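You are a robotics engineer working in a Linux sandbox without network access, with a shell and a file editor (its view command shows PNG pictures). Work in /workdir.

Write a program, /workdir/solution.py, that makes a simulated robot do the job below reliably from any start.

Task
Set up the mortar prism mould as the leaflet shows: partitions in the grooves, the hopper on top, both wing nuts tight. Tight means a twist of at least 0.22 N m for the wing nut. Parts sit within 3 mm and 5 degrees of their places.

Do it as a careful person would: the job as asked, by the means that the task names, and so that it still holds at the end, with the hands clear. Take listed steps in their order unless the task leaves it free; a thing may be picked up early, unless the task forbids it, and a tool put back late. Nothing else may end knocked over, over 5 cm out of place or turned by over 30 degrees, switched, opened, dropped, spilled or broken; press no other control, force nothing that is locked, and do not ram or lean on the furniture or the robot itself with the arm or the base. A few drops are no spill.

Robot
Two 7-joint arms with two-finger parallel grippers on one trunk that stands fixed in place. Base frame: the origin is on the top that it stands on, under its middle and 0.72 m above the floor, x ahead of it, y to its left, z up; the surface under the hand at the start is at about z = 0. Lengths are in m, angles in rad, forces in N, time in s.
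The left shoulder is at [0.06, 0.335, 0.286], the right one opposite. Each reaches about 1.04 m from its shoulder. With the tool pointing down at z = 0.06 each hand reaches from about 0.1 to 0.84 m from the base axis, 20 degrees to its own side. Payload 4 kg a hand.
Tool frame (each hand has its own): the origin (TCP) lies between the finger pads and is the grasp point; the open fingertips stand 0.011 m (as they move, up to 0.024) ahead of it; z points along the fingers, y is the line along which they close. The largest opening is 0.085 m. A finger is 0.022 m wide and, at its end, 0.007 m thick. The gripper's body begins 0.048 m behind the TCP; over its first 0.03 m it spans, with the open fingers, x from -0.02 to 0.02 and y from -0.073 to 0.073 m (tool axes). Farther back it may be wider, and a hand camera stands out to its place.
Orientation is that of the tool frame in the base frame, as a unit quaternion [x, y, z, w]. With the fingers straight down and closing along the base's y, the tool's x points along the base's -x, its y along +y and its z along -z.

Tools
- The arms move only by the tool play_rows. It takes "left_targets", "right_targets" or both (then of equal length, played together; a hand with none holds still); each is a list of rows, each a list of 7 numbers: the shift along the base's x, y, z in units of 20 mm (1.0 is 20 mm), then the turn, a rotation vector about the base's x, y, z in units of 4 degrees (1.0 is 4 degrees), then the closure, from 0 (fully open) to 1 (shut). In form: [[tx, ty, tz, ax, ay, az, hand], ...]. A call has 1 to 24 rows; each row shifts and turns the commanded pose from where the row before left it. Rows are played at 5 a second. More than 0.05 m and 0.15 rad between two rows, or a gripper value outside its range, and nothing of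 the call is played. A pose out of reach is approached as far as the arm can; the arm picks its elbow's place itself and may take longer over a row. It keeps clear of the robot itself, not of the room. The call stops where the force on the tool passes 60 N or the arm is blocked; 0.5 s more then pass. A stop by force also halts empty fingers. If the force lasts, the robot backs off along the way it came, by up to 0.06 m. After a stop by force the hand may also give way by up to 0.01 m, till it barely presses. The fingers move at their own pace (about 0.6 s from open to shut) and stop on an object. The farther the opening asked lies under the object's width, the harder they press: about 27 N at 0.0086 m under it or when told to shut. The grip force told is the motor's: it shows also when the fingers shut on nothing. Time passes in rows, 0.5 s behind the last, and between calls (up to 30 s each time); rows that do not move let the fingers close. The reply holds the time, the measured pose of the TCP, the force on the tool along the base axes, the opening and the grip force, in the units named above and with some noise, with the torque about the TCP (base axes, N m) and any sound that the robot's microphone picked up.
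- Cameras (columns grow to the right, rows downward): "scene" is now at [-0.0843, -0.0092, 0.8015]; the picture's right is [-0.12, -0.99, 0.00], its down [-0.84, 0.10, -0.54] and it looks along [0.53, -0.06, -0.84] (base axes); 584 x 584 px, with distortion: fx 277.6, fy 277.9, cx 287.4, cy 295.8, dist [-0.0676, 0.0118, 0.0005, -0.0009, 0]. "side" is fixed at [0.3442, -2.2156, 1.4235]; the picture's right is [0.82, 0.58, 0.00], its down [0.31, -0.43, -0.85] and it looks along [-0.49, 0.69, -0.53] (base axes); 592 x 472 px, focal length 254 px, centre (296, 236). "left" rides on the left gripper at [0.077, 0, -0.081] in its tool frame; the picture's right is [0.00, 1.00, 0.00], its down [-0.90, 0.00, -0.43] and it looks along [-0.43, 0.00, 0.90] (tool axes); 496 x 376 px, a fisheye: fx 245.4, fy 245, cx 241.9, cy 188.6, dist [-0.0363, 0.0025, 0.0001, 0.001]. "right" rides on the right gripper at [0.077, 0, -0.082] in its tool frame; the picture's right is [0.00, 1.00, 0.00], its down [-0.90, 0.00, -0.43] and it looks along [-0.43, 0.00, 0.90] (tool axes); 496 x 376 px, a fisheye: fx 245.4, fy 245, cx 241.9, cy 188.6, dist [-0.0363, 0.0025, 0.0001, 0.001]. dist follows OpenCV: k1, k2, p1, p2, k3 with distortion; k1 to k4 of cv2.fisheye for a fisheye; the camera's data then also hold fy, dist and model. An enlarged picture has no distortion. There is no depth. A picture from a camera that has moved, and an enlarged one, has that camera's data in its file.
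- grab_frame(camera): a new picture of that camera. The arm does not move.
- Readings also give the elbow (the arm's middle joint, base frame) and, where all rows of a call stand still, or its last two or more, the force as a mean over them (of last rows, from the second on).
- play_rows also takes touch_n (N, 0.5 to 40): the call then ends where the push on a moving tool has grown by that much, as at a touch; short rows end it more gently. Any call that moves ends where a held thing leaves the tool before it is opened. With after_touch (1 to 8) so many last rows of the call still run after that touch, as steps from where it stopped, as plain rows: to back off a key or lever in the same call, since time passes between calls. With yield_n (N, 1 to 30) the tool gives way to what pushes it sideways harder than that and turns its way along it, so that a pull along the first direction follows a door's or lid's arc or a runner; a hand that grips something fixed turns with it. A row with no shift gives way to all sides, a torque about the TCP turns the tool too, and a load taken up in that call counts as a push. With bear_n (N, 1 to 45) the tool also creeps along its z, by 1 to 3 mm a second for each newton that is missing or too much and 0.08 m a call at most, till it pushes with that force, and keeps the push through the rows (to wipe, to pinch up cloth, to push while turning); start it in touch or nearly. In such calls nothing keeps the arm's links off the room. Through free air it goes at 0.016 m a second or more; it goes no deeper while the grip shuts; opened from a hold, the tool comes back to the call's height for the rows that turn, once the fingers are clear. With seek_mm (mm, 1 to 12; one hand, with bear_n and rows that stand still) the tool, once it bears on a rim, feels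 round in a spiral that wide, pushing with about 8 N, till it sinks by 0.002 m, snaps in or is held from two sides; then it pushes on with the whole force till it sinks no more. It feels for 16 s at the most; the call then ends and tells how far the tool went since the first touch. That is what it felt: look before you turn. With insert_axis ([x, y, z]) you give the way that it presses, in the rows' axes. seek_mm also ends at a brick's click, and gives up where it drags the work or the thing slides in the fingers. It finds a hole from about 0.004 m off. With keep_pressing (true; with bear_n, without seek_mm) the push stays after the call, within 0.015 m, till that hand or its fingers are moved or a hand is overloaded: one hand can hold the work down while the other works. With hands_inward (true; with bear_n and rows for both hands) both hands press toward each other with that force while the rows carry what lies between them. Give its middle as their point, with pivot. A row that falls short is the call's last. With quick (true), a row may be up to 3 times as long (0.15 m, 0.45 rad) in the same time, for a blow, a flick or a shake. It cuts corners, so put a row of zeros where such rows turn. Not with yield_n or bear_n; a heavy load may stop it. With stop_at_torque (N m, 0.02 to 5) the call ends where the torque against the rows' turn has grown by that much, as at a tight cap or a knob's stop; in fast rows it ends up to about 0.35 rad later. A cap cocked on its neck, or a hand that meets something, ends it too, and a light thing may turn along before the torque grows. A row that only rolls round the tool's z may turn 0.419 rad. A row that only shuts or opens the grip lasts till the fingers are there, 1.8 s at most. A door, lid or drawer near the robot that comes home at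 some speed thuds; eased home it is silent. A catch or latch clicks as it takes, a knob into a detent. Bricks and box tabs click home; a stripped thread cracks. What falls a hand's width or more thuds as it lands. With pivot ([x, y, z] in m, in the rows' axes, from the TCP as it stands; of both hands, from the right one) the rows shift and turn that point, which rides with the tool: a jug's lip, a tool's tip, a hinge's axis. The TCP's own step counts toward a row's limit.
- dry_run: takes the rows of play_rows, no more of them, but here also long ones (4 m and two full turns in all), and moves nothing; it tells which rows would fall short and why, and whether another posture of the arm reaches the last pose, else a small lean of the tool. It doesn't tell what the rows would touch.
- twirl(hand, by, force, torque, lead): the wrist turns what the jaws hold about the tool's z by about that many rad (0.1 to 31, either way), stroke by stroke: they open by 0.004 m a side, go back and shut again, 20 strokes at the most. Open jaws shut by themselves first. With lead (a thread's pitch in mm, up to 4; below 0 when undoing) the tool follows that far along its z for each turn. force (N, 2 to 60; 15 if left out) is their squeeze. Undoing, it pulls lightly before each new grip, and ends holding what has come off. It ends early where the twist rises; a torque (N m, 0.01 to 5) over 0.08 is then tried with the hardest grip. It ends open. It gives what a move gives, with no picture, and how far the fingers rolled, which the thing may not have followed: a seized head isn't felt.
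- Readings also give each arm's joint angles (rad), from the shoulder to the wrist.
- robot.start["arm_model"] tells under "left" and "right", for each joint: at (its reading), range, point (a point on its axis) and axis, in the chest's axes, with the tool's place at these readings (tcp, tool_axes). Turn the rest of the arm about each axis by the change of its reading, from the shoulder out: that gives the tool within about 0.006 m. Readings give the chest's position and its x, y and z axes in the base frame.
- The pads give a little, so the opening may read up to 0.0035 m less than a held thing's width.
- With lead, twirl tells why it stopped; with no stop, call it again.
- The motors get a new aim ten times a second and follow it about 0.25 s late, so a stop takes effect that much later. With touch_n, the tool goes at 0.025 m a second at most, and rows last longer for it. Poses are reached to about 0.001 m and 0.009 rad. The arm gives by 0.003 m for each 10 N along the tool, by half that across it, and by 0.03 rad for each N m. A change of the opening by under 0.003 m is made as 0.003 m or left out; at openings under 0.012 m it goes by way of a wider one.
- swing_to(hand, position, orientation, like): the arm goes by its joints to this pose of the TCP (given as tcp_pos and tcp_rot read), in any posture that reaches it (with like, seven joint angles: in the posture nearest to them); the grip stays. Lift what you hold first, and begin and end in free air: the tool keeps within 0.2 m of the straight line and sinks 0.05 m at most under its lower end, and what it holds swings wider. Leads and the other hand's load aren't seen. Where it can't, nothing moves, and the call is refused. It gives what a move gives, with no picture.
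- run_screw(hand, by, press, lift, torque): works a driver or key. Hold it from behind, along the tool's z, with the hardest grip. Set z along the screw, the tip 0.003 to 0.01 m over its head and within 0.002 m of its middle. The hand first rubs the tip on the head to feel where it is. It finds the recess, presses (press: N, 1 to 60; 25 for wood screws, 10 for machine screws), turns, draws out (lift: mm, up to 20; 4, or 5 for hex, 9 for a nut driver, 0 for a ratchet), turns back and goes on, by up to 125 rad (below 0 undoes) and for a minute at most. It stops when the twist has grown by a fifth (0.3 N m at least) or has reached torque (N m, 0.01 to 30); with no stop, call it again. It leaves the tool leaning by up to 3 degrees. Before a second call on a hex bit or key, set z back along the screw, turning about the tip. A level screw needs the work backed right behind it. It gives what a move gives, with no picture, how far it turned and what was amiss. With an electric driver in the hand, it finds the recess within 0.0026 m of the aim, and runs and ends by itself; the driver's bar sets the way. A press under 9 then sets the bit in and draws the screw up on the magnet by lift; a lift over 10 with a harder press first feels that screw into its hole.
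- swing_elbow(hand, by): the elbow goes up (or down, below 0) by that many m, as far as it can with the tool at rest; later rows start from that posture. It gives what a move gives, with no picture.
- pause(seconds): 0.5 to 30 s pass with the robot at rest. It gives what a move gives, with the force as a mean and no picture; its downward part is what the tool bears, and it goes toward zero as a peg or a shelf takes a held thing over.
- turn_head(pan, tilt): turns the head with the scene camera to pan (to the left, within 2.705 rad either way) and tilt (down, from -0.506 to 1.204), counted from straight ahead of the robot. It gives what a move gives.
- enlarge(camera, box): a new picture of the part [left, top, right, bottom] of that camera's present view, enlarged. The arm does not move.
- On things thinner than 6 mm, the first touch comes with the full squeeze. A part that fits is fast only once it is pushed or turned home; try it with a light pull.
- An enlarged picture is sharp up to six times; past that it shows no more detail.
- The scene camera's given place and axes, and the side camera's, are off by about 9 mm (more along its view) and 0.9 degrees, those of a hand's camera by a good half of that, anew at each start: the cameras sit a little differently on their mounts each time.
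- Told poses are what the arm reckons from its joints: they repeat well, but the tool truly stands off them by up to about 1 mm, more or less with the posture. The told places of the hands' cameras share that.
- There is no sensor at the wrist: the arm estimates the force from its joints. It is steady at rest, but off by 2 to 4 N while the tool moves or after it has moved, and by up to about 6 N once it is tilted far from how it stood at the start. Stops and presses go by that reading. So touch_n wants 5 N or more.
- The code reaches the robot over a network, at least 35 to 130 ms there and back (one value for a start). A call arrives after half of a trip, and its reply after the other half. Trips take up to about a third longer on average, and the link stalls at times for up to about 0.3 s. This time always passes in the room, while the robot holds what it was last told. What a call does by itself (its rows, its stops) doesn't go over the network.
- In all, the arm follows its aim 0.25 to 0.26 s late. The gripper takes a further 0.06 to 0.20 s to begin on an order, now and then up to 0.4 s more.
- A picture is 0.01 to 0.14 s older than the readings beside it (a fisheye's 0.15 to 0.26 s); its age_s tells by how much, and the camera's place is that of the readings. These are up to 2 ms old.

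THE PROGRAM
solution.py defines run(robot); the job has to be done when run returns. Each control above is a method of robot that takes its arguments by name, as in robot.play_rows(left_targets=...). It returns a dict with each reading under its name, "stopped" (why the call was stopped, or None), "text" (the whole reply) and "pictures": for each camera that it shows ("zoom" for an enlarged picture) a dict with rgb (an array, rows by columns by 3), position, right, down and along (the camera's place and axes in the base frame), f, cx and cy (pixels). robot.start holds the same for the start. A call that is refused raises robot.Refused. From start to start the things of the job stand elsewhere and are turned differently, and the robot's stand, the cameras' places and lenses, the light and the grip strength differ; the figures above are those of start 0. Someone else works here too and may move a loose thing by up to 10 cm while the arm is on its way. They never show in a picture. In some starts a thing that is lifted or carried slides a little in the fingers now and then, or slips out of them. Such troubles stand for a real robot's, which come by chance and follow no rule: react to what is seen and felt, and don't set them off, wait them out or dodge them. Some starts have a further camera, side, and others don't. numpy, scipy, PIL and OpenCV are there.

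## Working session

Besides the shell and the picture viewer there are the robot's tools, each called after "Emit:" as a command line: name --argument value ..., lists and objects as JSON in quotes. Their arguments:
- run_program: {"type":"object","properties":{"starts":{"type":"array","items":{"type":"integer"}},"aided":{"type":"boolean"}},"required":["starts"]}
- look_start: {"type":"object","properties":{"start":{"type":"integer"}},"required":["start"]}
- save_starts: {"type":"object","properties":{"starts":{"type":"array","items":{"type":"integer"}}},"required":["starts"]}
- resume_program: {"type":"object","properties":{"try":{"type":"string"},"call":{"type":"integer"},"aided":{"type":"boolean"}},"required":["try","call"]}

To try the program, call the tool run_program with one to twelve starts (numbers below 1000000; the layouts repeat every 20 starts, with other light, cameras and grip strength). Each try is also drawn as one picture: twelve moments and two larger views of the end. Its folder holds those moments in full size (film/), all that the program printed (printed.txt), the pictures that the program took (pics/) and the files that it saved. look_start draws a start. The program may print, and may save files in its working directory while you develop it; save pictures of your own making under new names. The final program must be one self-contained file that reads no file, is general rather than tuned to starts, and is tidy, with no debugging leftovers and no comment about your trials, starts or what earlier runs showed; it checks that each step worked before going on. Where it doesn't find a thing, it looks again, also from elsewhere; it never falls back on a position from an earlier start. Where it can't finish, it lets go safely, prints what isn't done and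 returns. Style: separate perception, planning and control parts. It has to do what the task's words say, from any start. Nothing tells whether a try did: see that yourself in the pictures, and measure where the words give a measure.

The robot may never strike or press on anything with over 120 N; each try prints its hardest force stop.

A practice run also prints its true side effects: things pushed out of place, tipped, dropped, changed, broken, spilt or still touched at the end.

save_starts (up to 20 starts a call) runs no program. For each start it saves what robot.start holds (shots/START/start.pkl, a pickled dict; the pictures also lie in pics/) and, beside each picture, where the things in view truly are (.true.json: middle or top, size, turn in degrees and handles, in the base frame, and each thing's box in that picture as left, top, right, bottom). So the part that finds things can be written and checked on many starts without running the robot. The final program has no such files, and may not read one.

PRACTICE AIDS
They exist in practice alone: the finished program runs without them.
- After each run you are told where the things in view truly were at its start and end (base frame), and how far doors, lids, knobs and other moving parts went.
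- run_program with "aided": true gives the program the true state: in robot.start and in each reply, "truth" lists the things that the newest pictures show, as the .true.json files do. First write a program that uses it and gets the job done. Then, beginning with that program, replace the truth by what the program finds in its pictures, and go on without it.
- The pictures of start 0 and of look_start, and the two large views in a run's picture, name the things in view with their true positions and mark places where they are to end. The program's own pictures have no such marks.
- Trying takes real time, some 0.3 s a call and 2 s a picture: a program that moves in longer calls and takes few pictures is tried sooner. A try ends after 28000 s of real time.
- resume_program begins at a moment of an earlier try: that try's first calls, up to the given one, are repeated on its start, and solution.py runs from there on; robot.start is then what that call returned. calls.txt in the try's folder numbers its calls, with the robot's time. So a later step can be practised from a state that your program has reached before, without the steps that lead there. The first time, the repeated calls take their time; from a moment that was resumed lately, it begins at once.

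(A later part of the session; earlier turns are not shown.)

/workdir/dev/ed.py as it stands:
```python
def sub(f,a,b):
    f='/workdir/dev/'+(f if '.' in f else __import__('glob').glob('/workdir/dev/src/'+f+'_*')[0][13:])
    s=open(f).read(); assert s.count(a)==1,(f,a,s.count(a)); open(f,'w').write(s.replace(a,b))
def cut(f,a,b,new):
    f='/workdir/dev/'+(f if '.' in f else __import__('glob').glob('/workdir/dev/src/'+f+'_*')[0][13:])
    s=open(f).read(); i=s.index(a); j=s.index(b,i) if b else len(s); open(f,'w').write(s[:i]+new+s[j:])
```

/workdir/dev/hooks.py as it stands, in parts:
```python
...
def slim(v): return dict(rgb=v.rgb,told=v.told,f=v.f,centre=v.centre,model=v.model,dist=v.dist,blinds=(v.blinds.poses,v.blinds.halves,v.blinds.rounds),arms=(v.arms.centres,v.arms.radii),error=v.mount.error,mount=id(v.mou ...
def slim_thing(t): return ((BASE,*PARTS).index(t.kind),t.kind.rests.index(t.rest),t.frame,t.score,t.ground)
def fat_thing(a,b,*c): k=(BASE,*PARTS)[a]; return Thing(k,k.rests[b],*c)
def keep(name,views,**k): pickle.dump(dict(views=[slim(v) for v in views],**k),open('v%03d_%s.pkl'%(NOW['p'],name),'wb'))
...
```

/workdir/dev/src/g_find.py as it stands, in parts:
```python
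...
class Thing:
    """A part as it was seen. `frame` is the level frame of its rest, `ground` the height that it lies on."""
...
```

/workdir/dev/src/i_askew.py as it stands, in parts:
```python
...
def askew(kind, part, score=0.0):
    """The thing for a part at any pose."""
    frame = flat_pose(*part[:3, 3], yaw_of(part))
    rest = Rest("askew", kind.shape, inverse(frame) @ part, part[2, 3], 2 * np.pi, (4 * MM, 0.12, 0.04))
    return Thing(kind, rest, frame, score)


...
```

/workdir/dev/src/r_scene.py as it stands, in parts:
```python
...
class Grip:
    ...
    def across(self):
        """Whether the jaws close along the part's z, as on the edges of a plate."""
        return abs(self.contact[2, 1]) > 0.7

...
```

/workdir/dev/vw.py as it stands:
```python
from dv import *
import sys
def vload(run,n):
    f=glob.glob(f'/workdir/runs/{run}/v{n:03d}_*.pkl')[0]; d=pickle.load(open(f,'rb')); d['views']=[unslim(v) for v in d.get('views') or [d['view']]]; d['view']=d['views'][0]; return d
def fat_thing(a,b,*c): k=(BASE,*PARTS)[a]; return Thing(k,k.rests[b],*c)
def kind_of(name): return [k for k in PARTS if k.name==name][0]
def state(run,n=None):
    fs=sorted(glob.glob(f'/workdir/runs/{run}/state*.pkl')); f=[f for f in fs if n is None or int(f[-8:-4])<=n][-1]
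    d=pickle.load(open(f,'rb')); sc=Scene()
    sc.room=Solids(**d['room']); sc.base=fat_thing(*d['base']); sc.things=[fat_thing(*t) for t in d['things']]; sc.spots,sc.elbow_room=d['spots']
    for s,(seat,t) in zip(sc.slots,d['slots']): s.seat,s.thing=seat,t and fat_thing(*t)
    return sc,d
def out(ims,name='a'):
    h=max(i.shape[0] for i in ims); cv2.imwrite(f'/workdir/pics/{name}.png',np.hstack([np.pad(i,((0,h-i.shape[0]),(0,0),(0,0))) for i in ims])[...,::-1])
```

```bash
cd /workdir/dev; for s in 9 18 3 17 10 14; do echo "== $s"; grep -v ' cal \|  mould\|  held\|misfit\|seated\|swing\|^    [a-z~^ ]' ../runs/050_start$s/log.txt | tail -16 | cut -c1-230; done
```

```text
== 9
  30 p10 38s   ease [ 1.3 -0.1  1.   2.   0.1  1.2 -0.3]
  68 p20 93s survey end plate upright (0.3382 0.3423 0.0245) 0 s0.82; end plate upright (0.3373 0.2990 0.0232) 0 s0.78; partition askew (0.3726 0.5700 0.0092) -142 s0.89; partition upright (0.3392 0.3876 0.0268) 0 s0.78; partition
  68 p20 93s Traceback (most recent call last):
  File "solution.py", line 2913, in run
    _run(robot); say('END')
  File "solution.py", line 2821, in run
    Job(robot).run()
  File "solution.py", line 2949, in jrun
  File "solution.py", line 2906, in move
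  File "solution.py", line 2893, in checkpoint
  File "solution.py", line 2846, in slim_thing
ValueError: <<run_path>.Rest object at 0x7f420d3c6c30> is not in list

== 18
  69 p20 91s ----
  69 p20 91s   ease [-0.1 -0.  -0.3  2.  -0.   1.2 -0.2]
  71 p20 112s Traceback (most recent call last):
  File "solution.py", line 2913, in run
    _run(robot); say('END')
  File "solution.py", line 2821, in run
    Job(robot).run()
  File "solution.py", line 2949, in jrun
  File "solution.py", line 2906, in move
  File "solution.py", line 2759, in move
  File "solution.py", line 2852, in g
  File "solution.py", line 2465, in line_up
  File "solution.py", line 2901, in go
  File "solution.py", line 2348, in go
<run_path>.Setback: the left arm finds no clear way

== 3
 157 p40 315s   TRUE grooved end plate [0.242, 0.057, 0.021] -90.0 19 ('askew', array([-1.,  2., -1.]))
 157 p40 315s   TRUE grooved end plate [0.289, 0.087, 0.021] -90.0 83 ('askew', array([-0., -0., -3.]))
 157 p40 315s Traceback (most recent call last):
  File "solution.py", line 2913, in run
    _run(robot); say('END')
  File "solution.py", line 2821, in run
    Job(robot).run()
  File "solution.py", line 2953, in jrun
    _jrun(self)
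  File "solution.py", line 2808, in run
  File "solution.py", line 2798, in advance
  File "solution.py", line 2906, in move
  File "solution.py", line 2893, in checkpoint
  File "solution.py", line 2846, in slim_thing
ValueError: <<run_path>.Rest object at 0x7fe80a557f50> is not in list

== 17
 105 p25 201s   grasp w=0.0139 41.5
 107 p25 204s SETBACK Setback('the left arm finds no clear way')
 107 p25 204s Traceback (most recent call last):
  File "solution.py", line 2913, in run
    _run(robot); say('END')
  File "solution.py", line 2821, in run
    Job(robot).run()
  File "solution.py", line 2953, in jrun
    _jrun(self)
  File "solution.py", line 2808, in run
  File "solution.py", line 2788, in advance
  File "solution.py", line 2535, in let_go
  File "solution.py", line 2043, in putting_away
  File "solution.py", line 2010, in resting_places
TypeError: list indices must be integers or slices, not numpy.bool

== 10
 202 p45 363s survey partition upright (0.3390 0.2295 0.0238) 0 s0.89; partition upright (0.4831 0.2620 0.0164) -89 s0.85; partition askew (0.1950 -0.0205 0.0020) -78 s0.73; partition upright (0.2448 0.4103 0.0185) -4 s0.61; hoppe
 202 p45 363s   TRUE partition plate [0.2, -0.028, 0.011] -78.0 110 ('askew', array([-5.,  7., -9.]))
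 202 p45 363s Traceback (most recent call last):
  File "solution.py", line 2913, in run
    _run(robot); say('END')
  File "solution.py", line 2821, in run
    Job(robot).run()
  File "solution.py", line 2953, in jrun
    _jrun(self)
  File "solution.py", line 2808, in run
  File "solution.py", line 2798, in advance
  File "solution.py", line 2906, in move
  File "solution.py", line 2893, in checkpoint
  File "solution.py", line 2846, in slim_thing
ValueError: <<run_path>.Rest object at 0x7f6d2a763550> is not in list

== 14
 209 p45 333s survey partition upright (0.3378 0.2850 0.0241) 1 s0.87; partition upright (0.4398 0.4972 0.0192) -167 s0.84; partition askew (0.3332 0.3387 0.0192) -175 s0.76; partition askew (0.1707 0.3481 0.0184) -101 s0.66; hopp
 209 p45 333s   TRUE partition plate [0.334, 0.34, 0.019] 4.0 90 ('askew', array([-1., -1.,  0.]))
 209 p45 333s Traceback (most recent call last):
  File "solution.py", line 2913, in run
    _run(robot); say('END')
  File "solution.py", line 2821, in run
    Job(robot).run()
  File "solution.py", line 2953, in jrun
    _jrun(self)
  File "solution.py", line 2808, in run
  File "solution.py", line 2798, in advance
  File "solution.py", line 2906, in move
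  File "solution.py", line 2893, in checkpoint
  File "solution.py", line 2846, in slim_thing
ValueError: <<run_path>.Rest object at 0x7faf2d557f50> is not in list
```

```bash
cd /workdir/dev; export OMP_NUM_THREADS=1; cat > /tmp/e.py <<'EOF'
from ed import *
sub('hooks.py',"t.kind.rests.index(t.rest),t.frame,t.score,t.ground)","*((t.kind.rests.index(t.rest),t.frame) if t.rest in t.kind.rests else (-1,t.pose)),t.score,t.ground)")
for f in ('hooks.py','vw.py'): sub(f,"return Thing(k,k.rests[b],*c)","return Thing(k,k.rests[b],*c) if b>=0 else askew(k,*c[:2])")
sub('r','return abs(self.contact[2, 1]) > 0.7','return bool(abs(self.contact[2, 1]) > 0.7)')
EOF
python3 - < /tmp/e.py; cat t9.py; for s in 17 3; do grep -v ' cal \|  mould\|  held\|misfit\|seated\|^    [a-z~^ ]\|File' ../runs/050_start$s/log.txt | cut -c1-200 | head -34 | tail -30; done; python3 t9.py 050_start18;  python3 t9.py 050_start17
```

```text
from vw import *
f=glob.glob(f'/workdir/runs/{sys.argv[1]}/go*.pkl')[-1]; d=pickle.load(open(f,'rb'))
st=start(int(sys.argv[1].split('start')[1])%20)
chest = pose(st["chest position"], np.array(st["chest axes"]).T)
K=Kinematics(st['arm_model'][d['side']],chest)
R=Router(K,Solids(**d['solids']),Spheres(**d['other']),Spheres(**d['hand']))
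print(d['side'],d['q'],six(d['pose']),[six(g) for g in d['goals']],[six(g) for g in d['then']])
print('hand gaps',R.hand_gap([d['pose'],*d['goals']]),'link',R.link_gap(d['q'][None]))
for g in d['goals'][:3]:
    P=R.postures(g,d['then']); print(len(P),P[:4],R.link_gap(P[:4]) if len(P) else '')
    for k in range(3): t0=time.time(); r=R.route(d['q'],d['pose'],g,d['then'],k); print(k,r and (len(r),[(T[:3,3],q.round(1)) for T,q in r.swings]),time.time()-t0)
  30 p10 32s   ease [ 0.2 -0.   0.5  2.   0.   1.2  0.3]
  31 p10 38s   swing right [ 0.3327 -0.4219  0.28  ] [-1.6  0.1 -1.3  1.9  0.1  1.2  0.2]
  38 p12 52s    replan [-2.058 -0.492 -2.114  1.517 -0.424  1.37  -1.264]
  43 p12 72s    elbow off [-0.0253 -0.0246 -0.0067] [-2.11 -0.39 -2.92  1.46 -0.09  1.3   2.34] [-1.91 -0.43 -2.6   1.44 -0.22  1.33  2.45]
  50 p14 114s   swing left [ 0.3329 -0.0417  0.2   ] [-1.8 -0.5 -2.4  1.6 -0.4  1.1 -2.1]
  55 p15 120s    elbow off [-0.0223 -0.0214 -0.0076] [-2.04 -0.49 -2.82  1.63 -0.17  1.05 -0.73] [-1.9  -0.52 -2.6   1.62 -0.3   1.09 -0.61]
  67 p20 128s survey end plate upright (0.3370 0.1908 0.0245) -0 s0.84; end plate upright (0.3381 0.1475 0.0259) -1 s0.83; partition upright (0.2991 0.2607 0.0240) -0 s0.86; partition upright (0.5107 
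  67 p20 128s ----
  71 p21 147s  see end plate upright (0.3381 0.1914 0.0248) -0 s0.98 was [ 1.1  0.6  0.3  0.9  0.  -0. ]
  71 p21 147s PLAN left slot pitch-35 roll0 bite20 open30 c2.6
  76 p21 154s   grasp w=0.0139 42.0
  80 p21 167s   swing left [0.4197 0.1302 0.2807] [-1.1 -0.1 -1.8  2.1  0.5  0.6  2.1]
  81 p21 169s   swing left [0.4196 0.1298 0.2797] [-0.4  0.2 -1.3  2.1  0.9  0.8  1.6]
  82 p21 173s   swing left [0.4201 0.1303 0.2795] [ 0.3  0.6 -1.   1.6  0.9  1.7  0.7]
  83 p21 179s   swing left [ 0.3408 -0.1302  0.1503] [ 0.5  1.2 -1.   0.9  0.3  1.7 -1.2]
  91 p23 186s   lowered [-0.1 -0.3  0.1 -0.1  0.1  0. ] [-2.5 -0.4 -5.8]
  96 p24 190s ----
 100 p25 194s  see end plate upright (0.3380 0.1473 0.0245) -0 s0.99 was [-0.1 -0.2 -1.3 -0.   0.2  0.1]
 100 p25 194s PLAN left slot pitch-35 roll0 bite20 open30 c2.8
 105 p25 201s   grasp w=0.0139 41.5
 107 p25 204s SETBACK Setback('the left arm finds no clear way')
 107 p25 204s Traceback (most recent call last):
    _run(robot); say('END')
    Job(robot).run()
    _jrun(self)
TypeError: list indices must be integers or slices, not numpy.bool

  77 p20 118s   ease [ 0.8 -0.1  0.6  2.   0.   1.2 -0.3]
  78 p20 122s   swing left [0.3332 0.2685 0.2806] [ 1.8  0.3  2.   2.  -0.3  1.3  0.3]
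  78 p20 122s survey end plate upright (0.2880 0.0987 0.0270) 0 s0.85; end plate upright (0.2410 0.0636 0.0171) -3 s0.82; partition upright (0.2875 0.2749 0.0235) 0 s0.91; partition upright (0.2878 0.
  78 p20 122s ----
  83 p21 147s  see wing nut lying (0.3970 -0.1775 0.0089) 80 s0.86 was [-1.5  1.1  0.2  0.   5.  -1.8]
  83 p21 147s PLAN right -> wing nut upright (0.2230 -0.3330 0.0100) 170 s1.00 pitch0 roll16 bite4 open30 c2.0
  88 p21 155s   grasp w=0.0132 38.0
  93 p21 165s    elbow off [-0.0431 -0.0207  0.0275] [-0.66  1.02  0.73  2.36 -0.85  1.35  2.12] [-0.78  0.95  0.53  2.35 -0.8   1.21  1.99]
  97 p22 170s   down [ 223.6 -353.6   25.8 -122.2   12.2    4.2] [1.6 1.1 1.1] 0.0132
 101 p23 174s      truth [([0.224, -0.332, 0.013], 178.0, 0)] [ 0.223 -0.333 -0.   ]
 101 p23 174s ----
 106 p24 186s  see end plate upright (0.2878 0.0974 0.0247) 0 s0.93 was [-0.2 -1.4 -2.2 -0.1  0.  -0.1]
 106 p24 186s PLAN right slot pitch-35 roll-0 bite14 open30 c3.2
 111 p24 196s   grasp w=0.0140 38.3
 113 p24 198s   ! play_rows stopped in row 2 (right hand): the held thing left the tool; the commanded pose is now the measured one
 113 p24 198s SETBACK Lost('the end plate slipped out of the jaws')
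 122 p26 236s   swing right [ 0.3527 -0.0908  0.2405] [ 1.4  0.3  0.9  1.8 -0.3  1.1  2.8]
 126 p28 256s   swing right [ 0.3528 -0.0908  0.2403] [ 1.5  0.4  1.1  1.8 -0.3  1.2 -0.3]
 141 p33 280s   swing left [0.3529 0.1088 0.2398] [ 1.3  0.3  0.8  1.9 -0.2  1.1  2.7]
 148 p36 308s   swing left [ 0.3528 -0.0909  0.2397] [ 1.3  0.6  0.5  1.4 -0.3  1.3 -0.7]
 157 p40 315s survey end plate askew (0.2885 0.0867 0.0181) 0 s0.74; end plate askew (0.2407 0.0589 0.0200) 0 s0.70; partition upright (0.2880 0.1860 0.0238) 0 s0.91; partition upright (0.4421 0.3024 
 157 p40 315s   TRUE partition plate [0.442, 0.3, 0.02] 101.0 0 ('upright', array([ 0.,  2., -5.]))
 157 p40 315s   TRUE grooved end plate [0.242, 0.057, 0.021] -90.0 19 ('askew', array([-1.,  2., -1.]))
 157 p40 315s   TRUE grooved end plate [0.289, 0.087, 0.021] -90.0 83 ('askew', array([-0., -0., -3.]))
 157 p40 315s Traceback (most recent call last):
    _run(robot); say('END')
    Job(robot).run()
    _jrun(self)
ValueError: <<run_path>.Rest object at 0x7fe80a557f50> is not in list

left [ 0.36   0.098  1.035  1.892 -0.087  1.201  0.707] [ 333.1   506.8   280.2  -179.88    0.36    0.18] [array([ 325.67,  565.86,   89.61,    0.5 , -179.26,   -0.02])] [array([ 324.84,  565.87,   24.62,    0.5 , -179.26,   -0.02])]
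hand gaps [0.05   0.0067] link [0.05]
6 [[ 0.0782  0.749   1.2088  2.1328 -0.8979  0.9331 -1.4851]
 [ 0.1283  0.8515  1.3485  2.1341 -0.9881  1.0539 -1.386 ]
 [ 0.1568  0.9585  1.4709  2.1348 -1.06    1.1816 -1.3052]
 [ 0.1685  1.0675  1.5816  2.1351 -1.1182  1.3139 -1.2381]] [0.018 0.018 0.018 0.018]
0 None 0.04166007041931152
1 None 0.12428069114685059
2 None 0.07316231727600098
left [-0.182  1.028 -1.031  1.625  0.422  1.401 -0.946] [345.8  146.5  112.9  171.53  -0.72 -54.18] [array([325.87,  44.07, 114.97,   0.78, 145.  ,  -0.25])] [array([325.87,  44.07,  55.67,   0.78, 145.  ,  -0.25])]
hand gaps [0.0404 0.0226] link [0.0156]
16 [[ 1.0242  0.4877 -0.3149  2.3127  1.4042  0.7397  0.5945]
 [ 0.8202  0.5463 -0.5933  2.3058  1.4446  0.8905  0.5621]
 [ 0.6687  0.6272 -0.8204  2.3011  1.4768  1.0419  0.5391]
 [ 0.5642  0.7212 -1.0021  2.2981  1.5029  1.1917  0.5223]] [0.0404 0.0404 0.0404 0.0404]
0 None 0.6729104518890381
1 None 0.14508771896362305
2 None 0.15417695045471191
```

```bash
cd /workdir/dev; wc -l src/*.py *.py | tail -50; cat src/q_route.py
```

```text
   301 src/w_skills.py
    95 src/y_job.py
    34 dimfit.py
    11 drops.py
    34 dv.py
     6 ed.py
    93 hooks.py
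    28 ik1.py
    23 inject.py
   178 kin.py
     4 layouts.py
    24 m1.py
    25 m2.py
    25 m3.py
    15 m4.py
    22 p1.py
     8 p10.py
     1 p11.py
    31 p12.py
     7 p13.py
    13 p14.py
    40 p2.py
    58 p3.py
    15 p4.py
    36 p5.py
    46 p6.py
    59 p7.py
    12 p8.py
    15 p9.py
    27 plib.py
     4 probe0.py
    31 probe2.py
    57 probe_lib.py
    13 show.py
     1 strict.py
     9 t1.py
    10 t10.py
    13 t11.py
    12 t12.py
    29 t2.py
    16 t3.py
    20 t4.py
    13 t5.py
     9 t6.py
    35 t7.py
    18 t8.py
    11 t9.py
    33 util.py
    14 vw.py
  4059 total


JOINT_MARGIN = 0.12
LINK_CLEARANCE = 0.015
TRAVEL_CLEARANCE = 0.012
TRUNK = box(-0.16, 0.05, -0.05, 0.05, 0, 0.9)


def least_gap(solids, centres, radii):
    """For each row of sphere centres, the least distance of its spheres to the solids."""
    middle = (centres.min(axis=1) + centres.max(axis=1)) / 2
    extent = (np.linalg.norm(centres - middle[:, None], axis=2) + radii).max(axis=1)
    near = solids.gaps(middle) < extent + 0.05
    least = np.full(len(centres), 0.05)
    for i in np.flatnonzero(near.any(axis=1)):
        rows = near[i]
        gaps = solids.only([i]).gaps(centres[rows].reshape(-1, 3)).reshape(rows.sum(), -1) - radii
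        least[rows] = np.minimum(least[rows], gaps.min(axis=1))
    return least


def carried(body, poses):
    """The body's sphere centres at each of the poses."""
    poses = np.asarray(poses)
    return body.centres @ poses[:, :3, :3].transpose(0, 2, 1) + poses[:, None, :3, 3]


def body_gap(solids, body, poses):
    return least_gap(solids, carried(body, poses), body.radii)


def sphere_gap(centres, radii, others, other_radii):
    between = np.linalg.norm(centres[:, :, None] - others[..., None, :, :], axis=3)
    return (between - radii[:, None] - other_radii).min(axis=(1, 2))


def link_spheres(kinematics, q):
    """Sphere centres along upper arm, forearm and wrist for rows of joint angles, and their radii."""
    tools, points, _ = kinematics.forward(q)
    shoulder, elbow, wrist, flange = points[:, 1], points[:, 3], points[:, 5], points[:, 6]
    chain = [shoulder + s * (elbow - shoulder) for s in np.linspace(0.3, 1, 7)]
    chain += [elbow + s * (wrist - elbow) for s in np.linspace(0.2, 1, 7)]
    chain += [wrist + s * (flange - wrist) for s in np.linspace(0.3, 0.95, 4)]
    radii = [0.052] * 5 + [0.06, 0.072, 0.058] + [0.05] * 5 + [0.058] + [0.048] * 4
    return np.stack(chain, axis=1), np.array(radii), tools


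def straight(A, B, extra_turn=0.0, step=0.04, turn_step=0.13):
    """Tool poses from A to B; the roll about the tool's z is changed by extra_turn."""
    axis = np.cross(A[:3, 2], B[:3, 2])
    lean = unit(axis) * np.arctan2(np.linalg.norm(axis), A[:3, 2] @ B[:3, 2])
    rest = (Rotation.from_rotvec(lean).as_matrix() @ A[:3, :3]).T @ B[:3, :3]
    roll = np.arctan2(rest[1, 0], rest[0, 0]) + extra_turn
    if distance(A, B) < 1e-4 and np.linalg.norm(lean) < 1e-3:
        turn_step *= 2.5
    n = int(np.ceil(max(distance(A, B) / step, np.hypot(roll, np.linalg.norm(lean)) / turn_step, 1e-3)))
    shares = np.arange(1, n + 1)[:, None] / n
    poses = np.tile(np.eye(4), (n, 1, 1))
    poses[:, :3, 3] = A[:3, 3] + shares * (B[:3, 3] - A[:3, 3])
    poses[:, :3, :3] = (Rotation.from_rotvec(shares * lean).as_matrix() @ A[:3, :3]
                        @ Rotation.from_rotvec(shares * roll * Z).as_matrix())
    return list(poses)


def through(poses, step=0.04):
    return [T for A, B in zip(poses, poses[1:]) for T in straight(A, B, step=step)]


class Route:
    """Tool poses to follow, with swings by the joints (each to a pose and a posture) between two stretches."""

    def __init__(self, before, swings=(), after=()):
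        self.before, self.swings, self.after = list(before), list(swings), list(after)

    def __len__(self):
        return len(self.before) + len(self.after) + 20 * len(self.swings)


def raised(T, height, x=None, y=None):
    return pose([T[0, 3] if x is None else x, T[1, 3] if y is None else y, max(T[2, 3], height)], T[:3, :3])


class Router:
    """Finds postures and routes for one arm among fixed solids and the other arm."""

    def __init__(self, kinematics, solids, other_arm, body):
        self.kinematics, self.other_arm, self.body = kinematics, other_arm, body
        x, y, z = kinematics.shoulder
        self.inward = -np.sign(y)
        self.column = cylinder(x, y, 0.05, 0, z + 0.06)
        self.solids = solids + TRUNK + cylinder(x, -y, 0.052, 0, z + 0.06)

    def link_gap(self, q):
        """How far the arm's links are from everything, and the hand from the robot itself."""
        centres, radii, tools = link_spheres(self.kinematics, q)
        hand = carried(Spheres(self.body.centres[::4], self.body.radii[::4]), tools), self.body.radii[::4]
        other = self.other_arm.centres, self.other_arm.radii
        return np.min([least_gap(self.solids, centres, radii),
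                       least_gap(self.column, centres[:, 10:], radii[10:]) + 0.01,
                       sphere_gap(centres, radii, *other), sphere_gap(*hand, *other) + 0.008,
                       sphere_gap(*hand, centres[:, :7], radii[:7])], axis=0)

    def hand_gap(self, poses):
        return body_gap(self.solids + self.column, self.body, poses)

    def trace(self, q, poses):
        """The joint angles along tool poses, for each row of q, and whether the arm can follow."""
        trail, able = [], np.ones(len(q), bool)
        floor = np.minimum(JOINT_MARGIN, self.kinematics.margin(q) - 0.01)
        for T in poses:
            before = q
            q, error = self.kinematics.settle(q, T, 2)
            able &= (error < 0.002) & (self.kinematics.margin(q) > floor) & (np.abs(q - before).max(axis=1) < 0.45)
            trail.append(q)
            if not able.any():
                break
        return np.stack(trail, axis=1), able

    def awkwardness(self, q):
        """Least for an elbow that is high and inward, with shoulder and wrist bent the usual way."""
        elbow = self.kinematics.forward(q)[1][:, 3]
        return -3 * elbow[:, 2] - self.inward * elbow[:, 1] + 0.8 * (q[:, 1] < 0) + 0.8 * (q[:, 5] < 0)

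    def postures(self, T, then=()):
        """Clear postures at T from which the tool can go on through `then`, the best first."""
        q = self.kinematics.postures(T, np.linspace(-1.5, 1.5, 21))
        q = q[self.kinematics.margin(q) > JOINT_MARGIN + 0.04]
        if not len(q):
            return q
        trail, able = self.trace(q, [T] + through([T, *then]))
        q, trail = q[able], trail[able]
        if not len(q):
            return q
        ends = trail[:, [0, trail.shape[1] // 2, -1]]
        gap = self.link_gap(ends.reshape(-1, 7)).reshape(len(q), -1).min(axis=1)
        order = np.argsort(self.awkwardness(q) - 20 * gap - 2 * np.minimum(self.kinematics.margin(trail).min(axis=1), 0.6))
        return q[order[gap[order] > LINK_CLEARANCE + 0.003]]

    def follows(self, q, poses, then=()):
        """The joint angles at the last pose, if the links stay clear all the way and through `then`."""
        trail, able = self.trace(q[None], poses + through([poses[-1], *then]))
        if not able[0]:
            return None
        gaps = self.link_gap(np.vstack([q, trail[0]]))
        return trail[0, len(poses) - 1] if gaps.min() > min(LINK_CLEARANCE, gaps[0] - MM) else None

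    def can_swing(self, first, last, clear):
        """Whether a swing between two postures keeps near the straight line, level and clear."""
        swing = np.linspace(first, last, 30)
        tools = self.kinematics.forward(swing)[0]
        stray = tools[:, :3, 3] - np.linspace(tools[0, :3, 3], tools[-1, :3, 3], 30)
        if (np.linalg.norm(stray, axis=1).max() > 0.17 or tools[:, 2, 3].min() < tools[[0, -1], 2, 3].min() - 0.04
                or tools[:, 2, 2].max() > tools[[0, -1], 2, 2].max() + 0.3):
            return False
        gaps = self.link_gap(swing)
        return gaps.min() > min(LINK_CLEARANCE, gaps[0] - MM) and clear(tools)

    def easier_posture(self, q, T):
        """A much less awkward posture for the same tool pose, to which the arm can swing; or None."""
        limit = self.awkwardness(q[None])[0] - 0.35
        return next((other for other in self.postures(T)[:8] if self.awkwardness(other[None])[0] < limit
                     and self.can_swing(q, other, lambda tools: self.hand_gap(tools).min() > 2 * TRAVEL_CLEARANCE)), None)

    def swing_chain(self, first, lasts, hubs, clear):
        """A short chain of swings from `first` to one of `lasts`, by way of the hubs; None if none is found."""
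        nodes = np.vstack([first, lasts, *hubs])
        apart = np.linalg.norm((nodes[:, None] - nodes) * (1, 1, 1, 1, 0.7, 0.7, 0.3), axis=2)
        left = apart[:, 1:len(lasts) + 1].min(axis=1)
        queue, done = [(0.0, 0.0, [0])], set()
        for _ in range(1500):
            while queue and queue[0][2][-1] in done:
                heapq.heappop(queue)
            if not queue:
                break
            _, cost, chain = heapq.heappop(queue)
            if len(chain) > 1 and not self.can_swing(*nodes[chain[-2:]], clear):
                continue
            if 0 < chain[-1] <= len(lasts):
                return nodes[chain[1:]]
            done.add(chain[-1])
            for node, step in enumerate(0.5 + apart[chain[-1]] ** 2):
                heapq.heappush(queue, (cost + step + 2 * left[node], cost + step, chain + [node]))
        return None

    def route(self, q, start, goal, then=(), swings=0):
        """A clear route from the present pose to the goal, with no swing, one or several; or None."""
        ends = self.hand_gap([start, goal])
        if ends[1] < 0:
            return None
        limits = np.minimum(ends - MM, TRAVEL_CLEARANCE)

        def clear(poses):
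            away = np.linalg.norm(np.array(poses)[:, None, :3, 3] - [start[:3, 3], goal[:3, 3]], axis=2)
            return (self.hand_gap(poses) > np.minimum((limits + 0.05 * away).min(axis=1), TRAVEL_CLEARANCE)).all()

        def distinct(poses):
            return poses[:1] + [B for A, B in zip(poses, poses[1:]) if distance(A, B) > MM]

        def legs(A, B):
            lift, drop = raised(start, A[2, 3]), raised(goal, B[2, 3])
            return through(distinct([start, lift, A]), 0.03), through(distinct([B, drop, goal]), 0.03)

        mid_y = self.kinematics.shoulder[1] + 0.2 * self.inward
        stations = [(start, goal)] + [(raised(start, h), raised(goal, h)) for h in (0.15, 0.2, 0.3)]
        stations += [(raised(start, h, x, y), raised(goal, h, x, y))
                     for h in (0.2, 0.3) for x, y in ((0.36, None), (0.38, mid_y), (0.45, mid_y))]
        for A, B in stations if not swings else ():
            out, back = legs(A, B)
            roll = rotation_between(A, B) @ A[:3, 2]
            for extra in (0.0, -2 * np.pi * np.sign(roll)):
                poses = out + straight(A, B, extra) + back
                if clear(poses) and self.follows(q, poses, then) is not None:
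                    return Route(poses)

        arrivals = self.postures(goal, then) if swings else ()
        for A, B in (stations[2:] if swings == 1 else stations[:4]) if len(arrivals) else ():
            out, back = legs(A, B)
            first = self.follows(q, out) if out else q
            if first is None or not clear(out + [B] + back):
                continue
            trail, able = self.trace(arrivals[:12], [goal] + back[::-1] + [B])
            lasts = [last for last in trail[able, -1] if self.follows(last, [B] + back, then) is not None]
            if not lasts or min(A[2, 3], B[2, 3]) < 0.12:
                continue
            turned = [turn(Z, yaw) @ A for yaw in np.arange(6) * np.pi / 3]
            hubs = [A, B] + [raised(T, 0.28, 0.42, y) for T in turned for y in (mid_y, mid_y + 0.2 * self.inward)]
            chain = self.swing_chain(first, lasts, [self.postures(T)[::3] for T in hubs if swings > 1], clear)
            if chain is not None:
                return Route(out, zip([*self.kinematics.forward(chain)[0][:-1], B], chain), back)
        return None

    def way_out(self, q, start):
        """A short move that takes the hand clear of what it stands close to, or None."""
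        gap = self.hand_gap([start])[0]
        moves = [straight(start, moved(start, turn(Z, bearing)[:3, :3] @ (0.04, 0, 0.02)), step=0.01)
                 for bearing in np.arange(12) * np.pi / 6]
        moves = [poses for poses in moves if self.hand_gap(poses).min() > gap and self.follows(q, poses) is not None]
        return max(moves, key=lambda poses: self.hand_gap(poses).sum(), default=None) if gap < TRAVEL_CLEARANCE else None

    def best_route(self, q, start, goals, then):
        """A route to one of the goals: an early one, by a short way, if possible without a swing."""
        for swings in (0, 1, 2):
            best = None
            for rank, goal in enumerate(goals):
                if best and best[0] < 2 * rank + len(straight(start, goal)):
                    continue
                route = self.route(q, start, goal, then, swings)
                if route and (not best or 2 * rank + len(route) < best[0]):
                    best = 2 * rank + len(route), route
            if best:
                return best[1]
        return None
```

```bash
cd /workdir/dev; cat src/p_kin.py src/r_scene.py
```

```text
# ======================================================================
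# Planning: the arms' kinematics, clearances and routes
# ======================================================================


class Kinematics:
    """One 7-joint arm, from the robot's own account of its joints."""

    def __init__(self, model, chest):
        self.at = np.array(model["at"])
        self.limits = np.array(model["range"])
        self.points = apply(chest, model["point"])
        self.axes = unit(np.array(model["axis"]) @ chest[:3, :3].T)
        tool = Rotation.from_matrix(np.array(model["tool_axes"]).T).as_matrix()
        self.tool = chest @ pose(model["tcp"], tool)
        upright, points, axes = (a[0] for a in self.forward(np.zeros((1, 7))))
        self.signs = np.sign(axes[:, 1] + axes[:, 2])
        self.shoulder = np.array([points[0, 0], points[0, 1], points[1, 2]])
        self.upper = points[3, 2] - points[1, 2]
        self.fore = points[5, 2] - points[3, 2]
        self.hand = upright[2, 3] - points[5, 2]
        self.upright = upright[:3, :3]

    def forward(self, q):
        """Tool poses, joint points and joint axes for rows of joint angles."""
        n = len(q)
        R, t = np.tile(np.eye(3), (n, 1, 1)), np.zeros((n, 3))
        points, axes = np.empty((n, 7, 3)), np.empty((n, 7, 3))
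        for j in range(7):
            points[:, j] = R @ self.points[j] + t
            axes[:, j] = R @ self.axes[j]
            K = np.cross(np.eye(3), self.axes[j])
            angle = (q[:, j] - self.at[j])[:, None, None]
            R = R @ (np.eye(3) + np.sin(angle) * K + (1 - np.cos(angle)) * (K @ K))
            t = points[:, j] - R @ self.points[j]
        T = np.tile(np.eye(4), (n, 1, 1))
        T[:, :3, :3] = R @ self.tool[:3, :3]
        T[:, :3, 3] = R @ self.tool[:3, 3] + t
        return T, points, axes

    def settle(self, q, T, steps=4):
        """The least change of the joints q that brings the tool to T, and the error left."""
        q = np.array(q, float)
        for step in range(steps + 1):
            now, points, axes = self.forward(q)
            spin = Rotation.from_matrix(T[..., :3, :3] @ now[:, :3, :3].transpose(0, 2, 1))
            error = np.hstack([T[..., :3, 3] - now[:, :3, 3], spin.as_rotvec()])
            if step == steps:
                return q, np.linalg.norm(error, axis=1)
            J = np.concatenate([np.cross(axes, now[:, None, :3, 3] - points), axes], axis=2)
            gram = J.transpose(0, 2, 1) @ J + 1e-4 * np.eye(6)
            q += (J @ np.linalg.solve(gram, error[..., None]))[..., 0]

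    def margin(self, q):
        """How far the joints are from their nearest limit."""
        return np.minimum(q - self.limits[:, 0], self.limits[:, 1] - q).min(axis=-1)

    def postures(self, T, swivels):
        """Joint angles that reach T with the elbow swung that far from its highest place."""
        to_wrist = T[:3, 3] - self.hand * T[:3, 2] - self.shoulder
        reach = np.linalg.norm(to_wrist)
        bend = (reach ** 2 - self.upper ** 2 - self.fore ** 2) / (2 * self.upper * self.fore)
        if abs(bend) > 0.985:
            return np.empty((0, 7))
        way = to_wrist / reach
        up = unit(Z - way[2] * way)
        along = (reach ** 2 + self.upper ** 2 - self.fore ** 2) / (2 * reach)
        out = np.cos(swivels)[:, None] * up + np.sin(swivels)[:, None] * np.cross(way, up)
        elbow = along * way + np.sqrt(self.upper ** 2 - along ** 2) * out
        upper, fore = unit(elbow), unit(to_wrist - elbow)
        hinge = unit(np.cross(upper, fore))
        first = np.stack([np.cross(hinge, upper), hinge, upper], axis=2)
        second = np.stack([np.cross(hinge, fore), hinge, fore], axis=2)
        last = second.transpose(0, 2, 1) @ T[:3, :3] @ self.upright.T

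        def angles(R, side):
            return np.stack([np.arctan2(side * R[:, 1, 2], side * R[:, 0, 2]),
                             side * np.arccos(np.clip(R[:, 2, 2], -1, 1)),
                             np.arctan2(side * R[:, 2, 1], -side * R[:, 2, 0])], axis=1)

        elbows = np.full((len(swivels), 1), np.arccos(bend))
        q = np.vstack([np.hstack([angles(first, side), elbows, angles(last, 1)]) for side in (1, -1)]) * self.signs
        q = q[self.margin(q) > 0]
        if not len(q):
            return q
        q, error = self.settle(q, T, 3)
        return q[(error < 0.001) & (self.margin(q) > 0)]


# ======================================================================
# Planning: the scene, the leaflet's steps, and ways to hold each part
# ======================================================================

BENCH = box(-1, 2, -2, 2, -1, 0)
HALF_TURN = turn(Z, np.pi)


class Slot:
    """A part's place in the base plate's frame. From `depth` above it the part can touch the mould."""

    def __init__(self, kind, seat, depth):
        self.kind, self.seat, self.depth = kind, seat, depth
        self.thing, self.tight = None, False

    @property
    def done(self):
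        return bool(self.thing) and (self.tight or self.kind is not NUT)

    @property
    def gap(self):
        """How far a nut on its stud is above its sleeve."""
        return self.thing.pose[2, 3] - SLEEVE_TOP


def leaflet_steps():
    plates, rim = BASE_TOP + PLATE_HEIGHT / 2, BASE_TOP + PLATE_HEIGHT
    ears = rim + EAR_THICKNESS
    return [[Slot(END_PLATE, turn(Z, yaw) @ shift(0, -PIN_Y, plates), PIN_TOP - BASE_TOP) for yaw in (0, np.pi)],
            [Slot(PARTITION, flat_pose(x, 0, plates, np.pi / 2), PLATE_HEIGHT) for x in GROOVES],
            [Slot(HOPPER, flat_pose(0, 0, rim, np.pi / 2), STUD_TOP - rim)],
            [Slot(SLEEVE, shift(0, y, ears + SLEEVE_HEIGHT / 2), STUD_TOP - ears) for y in (-STUD_Y, STUD_Y)],
            [Slot(NUT, shift(0, y, STUD_TOP - 4 * MM), 4 * MM) for y in (-STUD_Y, STUD_Y)]]


class Scene:
    """What is known of the room, the base plate, the loose parts and those set in their slots."""

    def __init__(self):
        self.room, self.base, self.things = Solids(), None, []
        self.steps, self.failures, self.mishaps = leaflet_steps(), [], []
        self.spots, self.elbow_room = np.empty((0, 3)), np.empty(0)

    @property
    def slots(self):
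        return [slot for step in self.steps for slot in step]

    def vacant(self, kind):
        return [slot for slot in self.slots if slot.kind is kind and not slot.thing]

    def open_slots(self):
        """The unfinished slots of the leaflet's first unfinished step."""
        return next(filter(None, ([slot for slot in step if not slot.done] for step in self.steps)), [])

    def assembled(self):
        return [self.base] + [slot.thing for slot in self.slots if slot.thing]

    def wanted(self):
        return {kind: len(self.vacant(kind)) for kind in PARTS}

    def fixed(self):
        return self.room + union(thing.solids for thing in self.assembled())

    def obstacles(self, without=None):
        return self.fixed() + union(thing.solids for thing in self.things if thing is not without)

    def mould(self):
        """All that is assembled, as one shape in the base plate's frame."""
        back = inverse(self.base.frame)
        return Group([(thing.kind.shape, back @ thing.pose) for thing in self.assembled()])

    def seat(self, slot):
        """Where the slot's part has to go. Partitions follow the end plates, which have play on their pins."""
        seat = self.base.frame @ slot.seat
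        if slot.kind is PARTITION:
            ends = []
            for plate in (other.thing for other in self.steps[0]):
                grooves = apply(plate.pose, [(x, 0, 0) for x in GROOVES])
                ends.append(grooves[np.linalg.norm(grooves - seat[:3, 3], axis=1).argmin()])
            way = ends[1] - ends[0]
            seat = flat_pose(*np.mean(ends, axis=0)[:2], seat[2, 3], np.arctan2(way[1], way[0]))
        return seat

    def bare_round(self, points):
        """How far the bare bench top reaches round the points, at the least."""
        nearest = np.linalg.norm(self.spots[:, None, :2] - points[::1 + len(points) // 40, :2], axis=2).argmin(axis=0)
        return self.elbow_room[nearest].min()

    def replace(self, thing, other=None):
        self.things = [t for t in self.things if t is not thing] + [other] * bool(other)

    def supposing(self, thing, other):
        """This scene with one loose thing put in another's stead."""
        scene = copy.copy(self)
        scene.replace(thing, other)
        return scene

    def when_due(self, kind):
        """This scene as it will be when the turn of that kind of part has come."""
        scene = copy.copy(self)
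        scene.steps = [[copy.copy(slot) for slot in step] for step in self.steps]
        for slot in itertools.takewhile(lambda slot: slot.kind is not kind, scene.slots):
            slot.thing = slot.thing or standing(slot.kind, scene.seat(slot))
            scene.things = [thing for thing in scene.things if thing.kind is not slot.kind]
        return scene


def standing(kind, part):
    """The thing for an upright part at that pose."""
    rest = kind.rests[0]
    frame = part @ inverse(rest.lay)
    return Thing(kind, rest, frame, 1.0, frame[2, 3] - rest.height)


def symmetries(kind, flips=False):
    """The turns that leave a part looking the same; with `flips`, also those that stand it on its head."""
    count = {END_PLATE: 1, SLEEVE: 12}.get(kind, 2)
    turns = [turn(Z, 2 * np.pi * i / count) for i in range(count)]
    return turns + [S @ turn(Y, np.pi) for S in turns if flips and kind not in (HOPPER, NUT)]


class Grip:
    """A way to hold a part. `contact` is the middle of the pads' touch, with the tool's axes, in the part's frame.

    The pads cover the length `bite` of the part, and `width` of it lies between them.
    """

    def __init__(self, contact, bite, width, cost=0.0, rolls=(0,)):
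        self.contact, self.bite, self.width, self.cost, self.rolls = contact, bite, width, cost, rolls
        self.tool = self.rolled(0)

    @property
    def across(self):
        """Whether the jaws close along the part's z, as on the edges of a plate."""
        return bool(abs(self.contact[2, 1]) > 0.7)

    def rolled(self, roll):
        """The tool's pose; with a roll about the part's x, the closing jaws tip the part to suit them."""
        centre = pose(self.contact[:3, 3])
        tip = shift(0, 0, self.bite / 2 - tip_ahead(self.width))
        return centre @ turn(X, roll) @ inverse(centre) @ self.contact @ tip


def from_above(x, top, bite, width, pitch, cost, rolls=(0,)):
    contact = shift(x, 0, top - bite / 2 * np.cos(pitch)) @ DOWN @ turn(Y, pitch)
    return Grip(contact, bite, width, cost + abs(pitch) / (30 * DEG), rolls)


def grips_for(kind):
    """The grips in which a part can be set into the mould."""
    pitches = np.array([0, -12, 12, -25, 25, -35, 35]) * DEG
    if kind is HOPPER:
        return [from_above(0, HOPPER_HEIGHT, 0.018, 0.056, pitch, 0) for pitch in pitches[:5]]
    if kind is SLEEVE:
        return [from_above(0, SLEEVE_HEIGHT / 2, bite, 2 * SLEEVE_RADIUS, pitch, 200 * (0.016 - bite))
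                for bite in (0.016, 0.010) for pitch in (*pitches, -50 * DEG, 50 * DEG)]
    if kind is NUT:
        return [from_above(0, HUB_HEIGHT, 0.010, 2 * HUB_RADIUS, 0, 0)]
    rolls = np.array([0, -10, 10, -18, 18, -26, 26, -34, 34, -42, 42]) * DEG
    grips = [from_above(x, PLATE_HEIGHT / 2, bite, THICKNESS[kind], pitch, 120 * (abs(x) + 0.02 - bite), rolls)
             for x in ((0, -0.012, 0.012) if kind is PARTITION else (0,))
             for bite in (0.020, 0.014) for pitch in pitches]
    turned = [Grip(HALF_TURN @ grip.contact, grip.bite, grip.width, grip.cost, rolls) for grip in grips]
    return grips + turned * (kind is END_PLATE)


def edge_grips(kind):
    """Grips for a plate that lies on a face: across its whole width, with the tool rolled against it if need be."""
    half_thick, half_wide, grips = THICKNESS[kind] / 2, PLATE_HEIGHT / 2, []
    for x, pitch, roll, bite, face in itertools.product(
            (0.016, -0.016, 0, 0.03, -0.03), np.array([0, -12, 12]) * DEG, np.array([0, -6, 6, -15, 15, -28, 28]) * DEG,
            (2 * half_thick - 1.5 * MM, 6 * MM, 4 * MM), (np.eye(4), HALF_TURN)[:1 + (kind is END_PLATE)]):
        sine, cosine = abs(np.sin(roll)), np.cos(roll)
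        contact = (face @ turn(X, -np.pi / 2) @ shift(x) @ DOWN @ turn(X, roll) @ turn(Y, pitch)
                   @ shift(0, 0, half_wide * sine - half_thick * cosine + bite / 2))
        cost = 60 * abs(abs(x) - 0.016) + 4 * abs(pitch) + 6 * abs(roll) + 500 * (2 * half_thick - bite)
        grips.append(Grip(contact, bite, 2 * (half_wide * cosine + half_thick * sine), cost))
    return grips


def taking_grips(kind):
    """Grips on the faces of a plate that the other hand holds out, off its middle to make room for both."""
    return [from_above(x, PLATE_HEIGHT / 2, 0.018, THICKNESS[kind], pitch * DEG, 120 * abs(x))
            for x in np.arange(-0.04, 0.041, 0.0025) for pitch in (0, -12, 12)]


def hub_end_grips():
    """Grips for a nut on its side: on the end faces of its hub, above the thin wings."""
    axis, grips = shift(0, 0, HUB_HEIGHT / 2) @ turn(X, np.pi / 2), []
    bite, rolls = 4 * MM, np.array([0, -8, 8, -16, 16]) * DEG
    for pitch in (0, -10, 10):
        contact = axis @ turn(Y, pitch * DEG) @ shift(0, 0, bite / 2 - HUB_RADIUS)
        grips += [Grip(contact @ side, bite, HUB_HEIGHT, abs(pitch) / 20, rolls) for side in (np.eye(4), HALF_TURN)]
    return grips
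```

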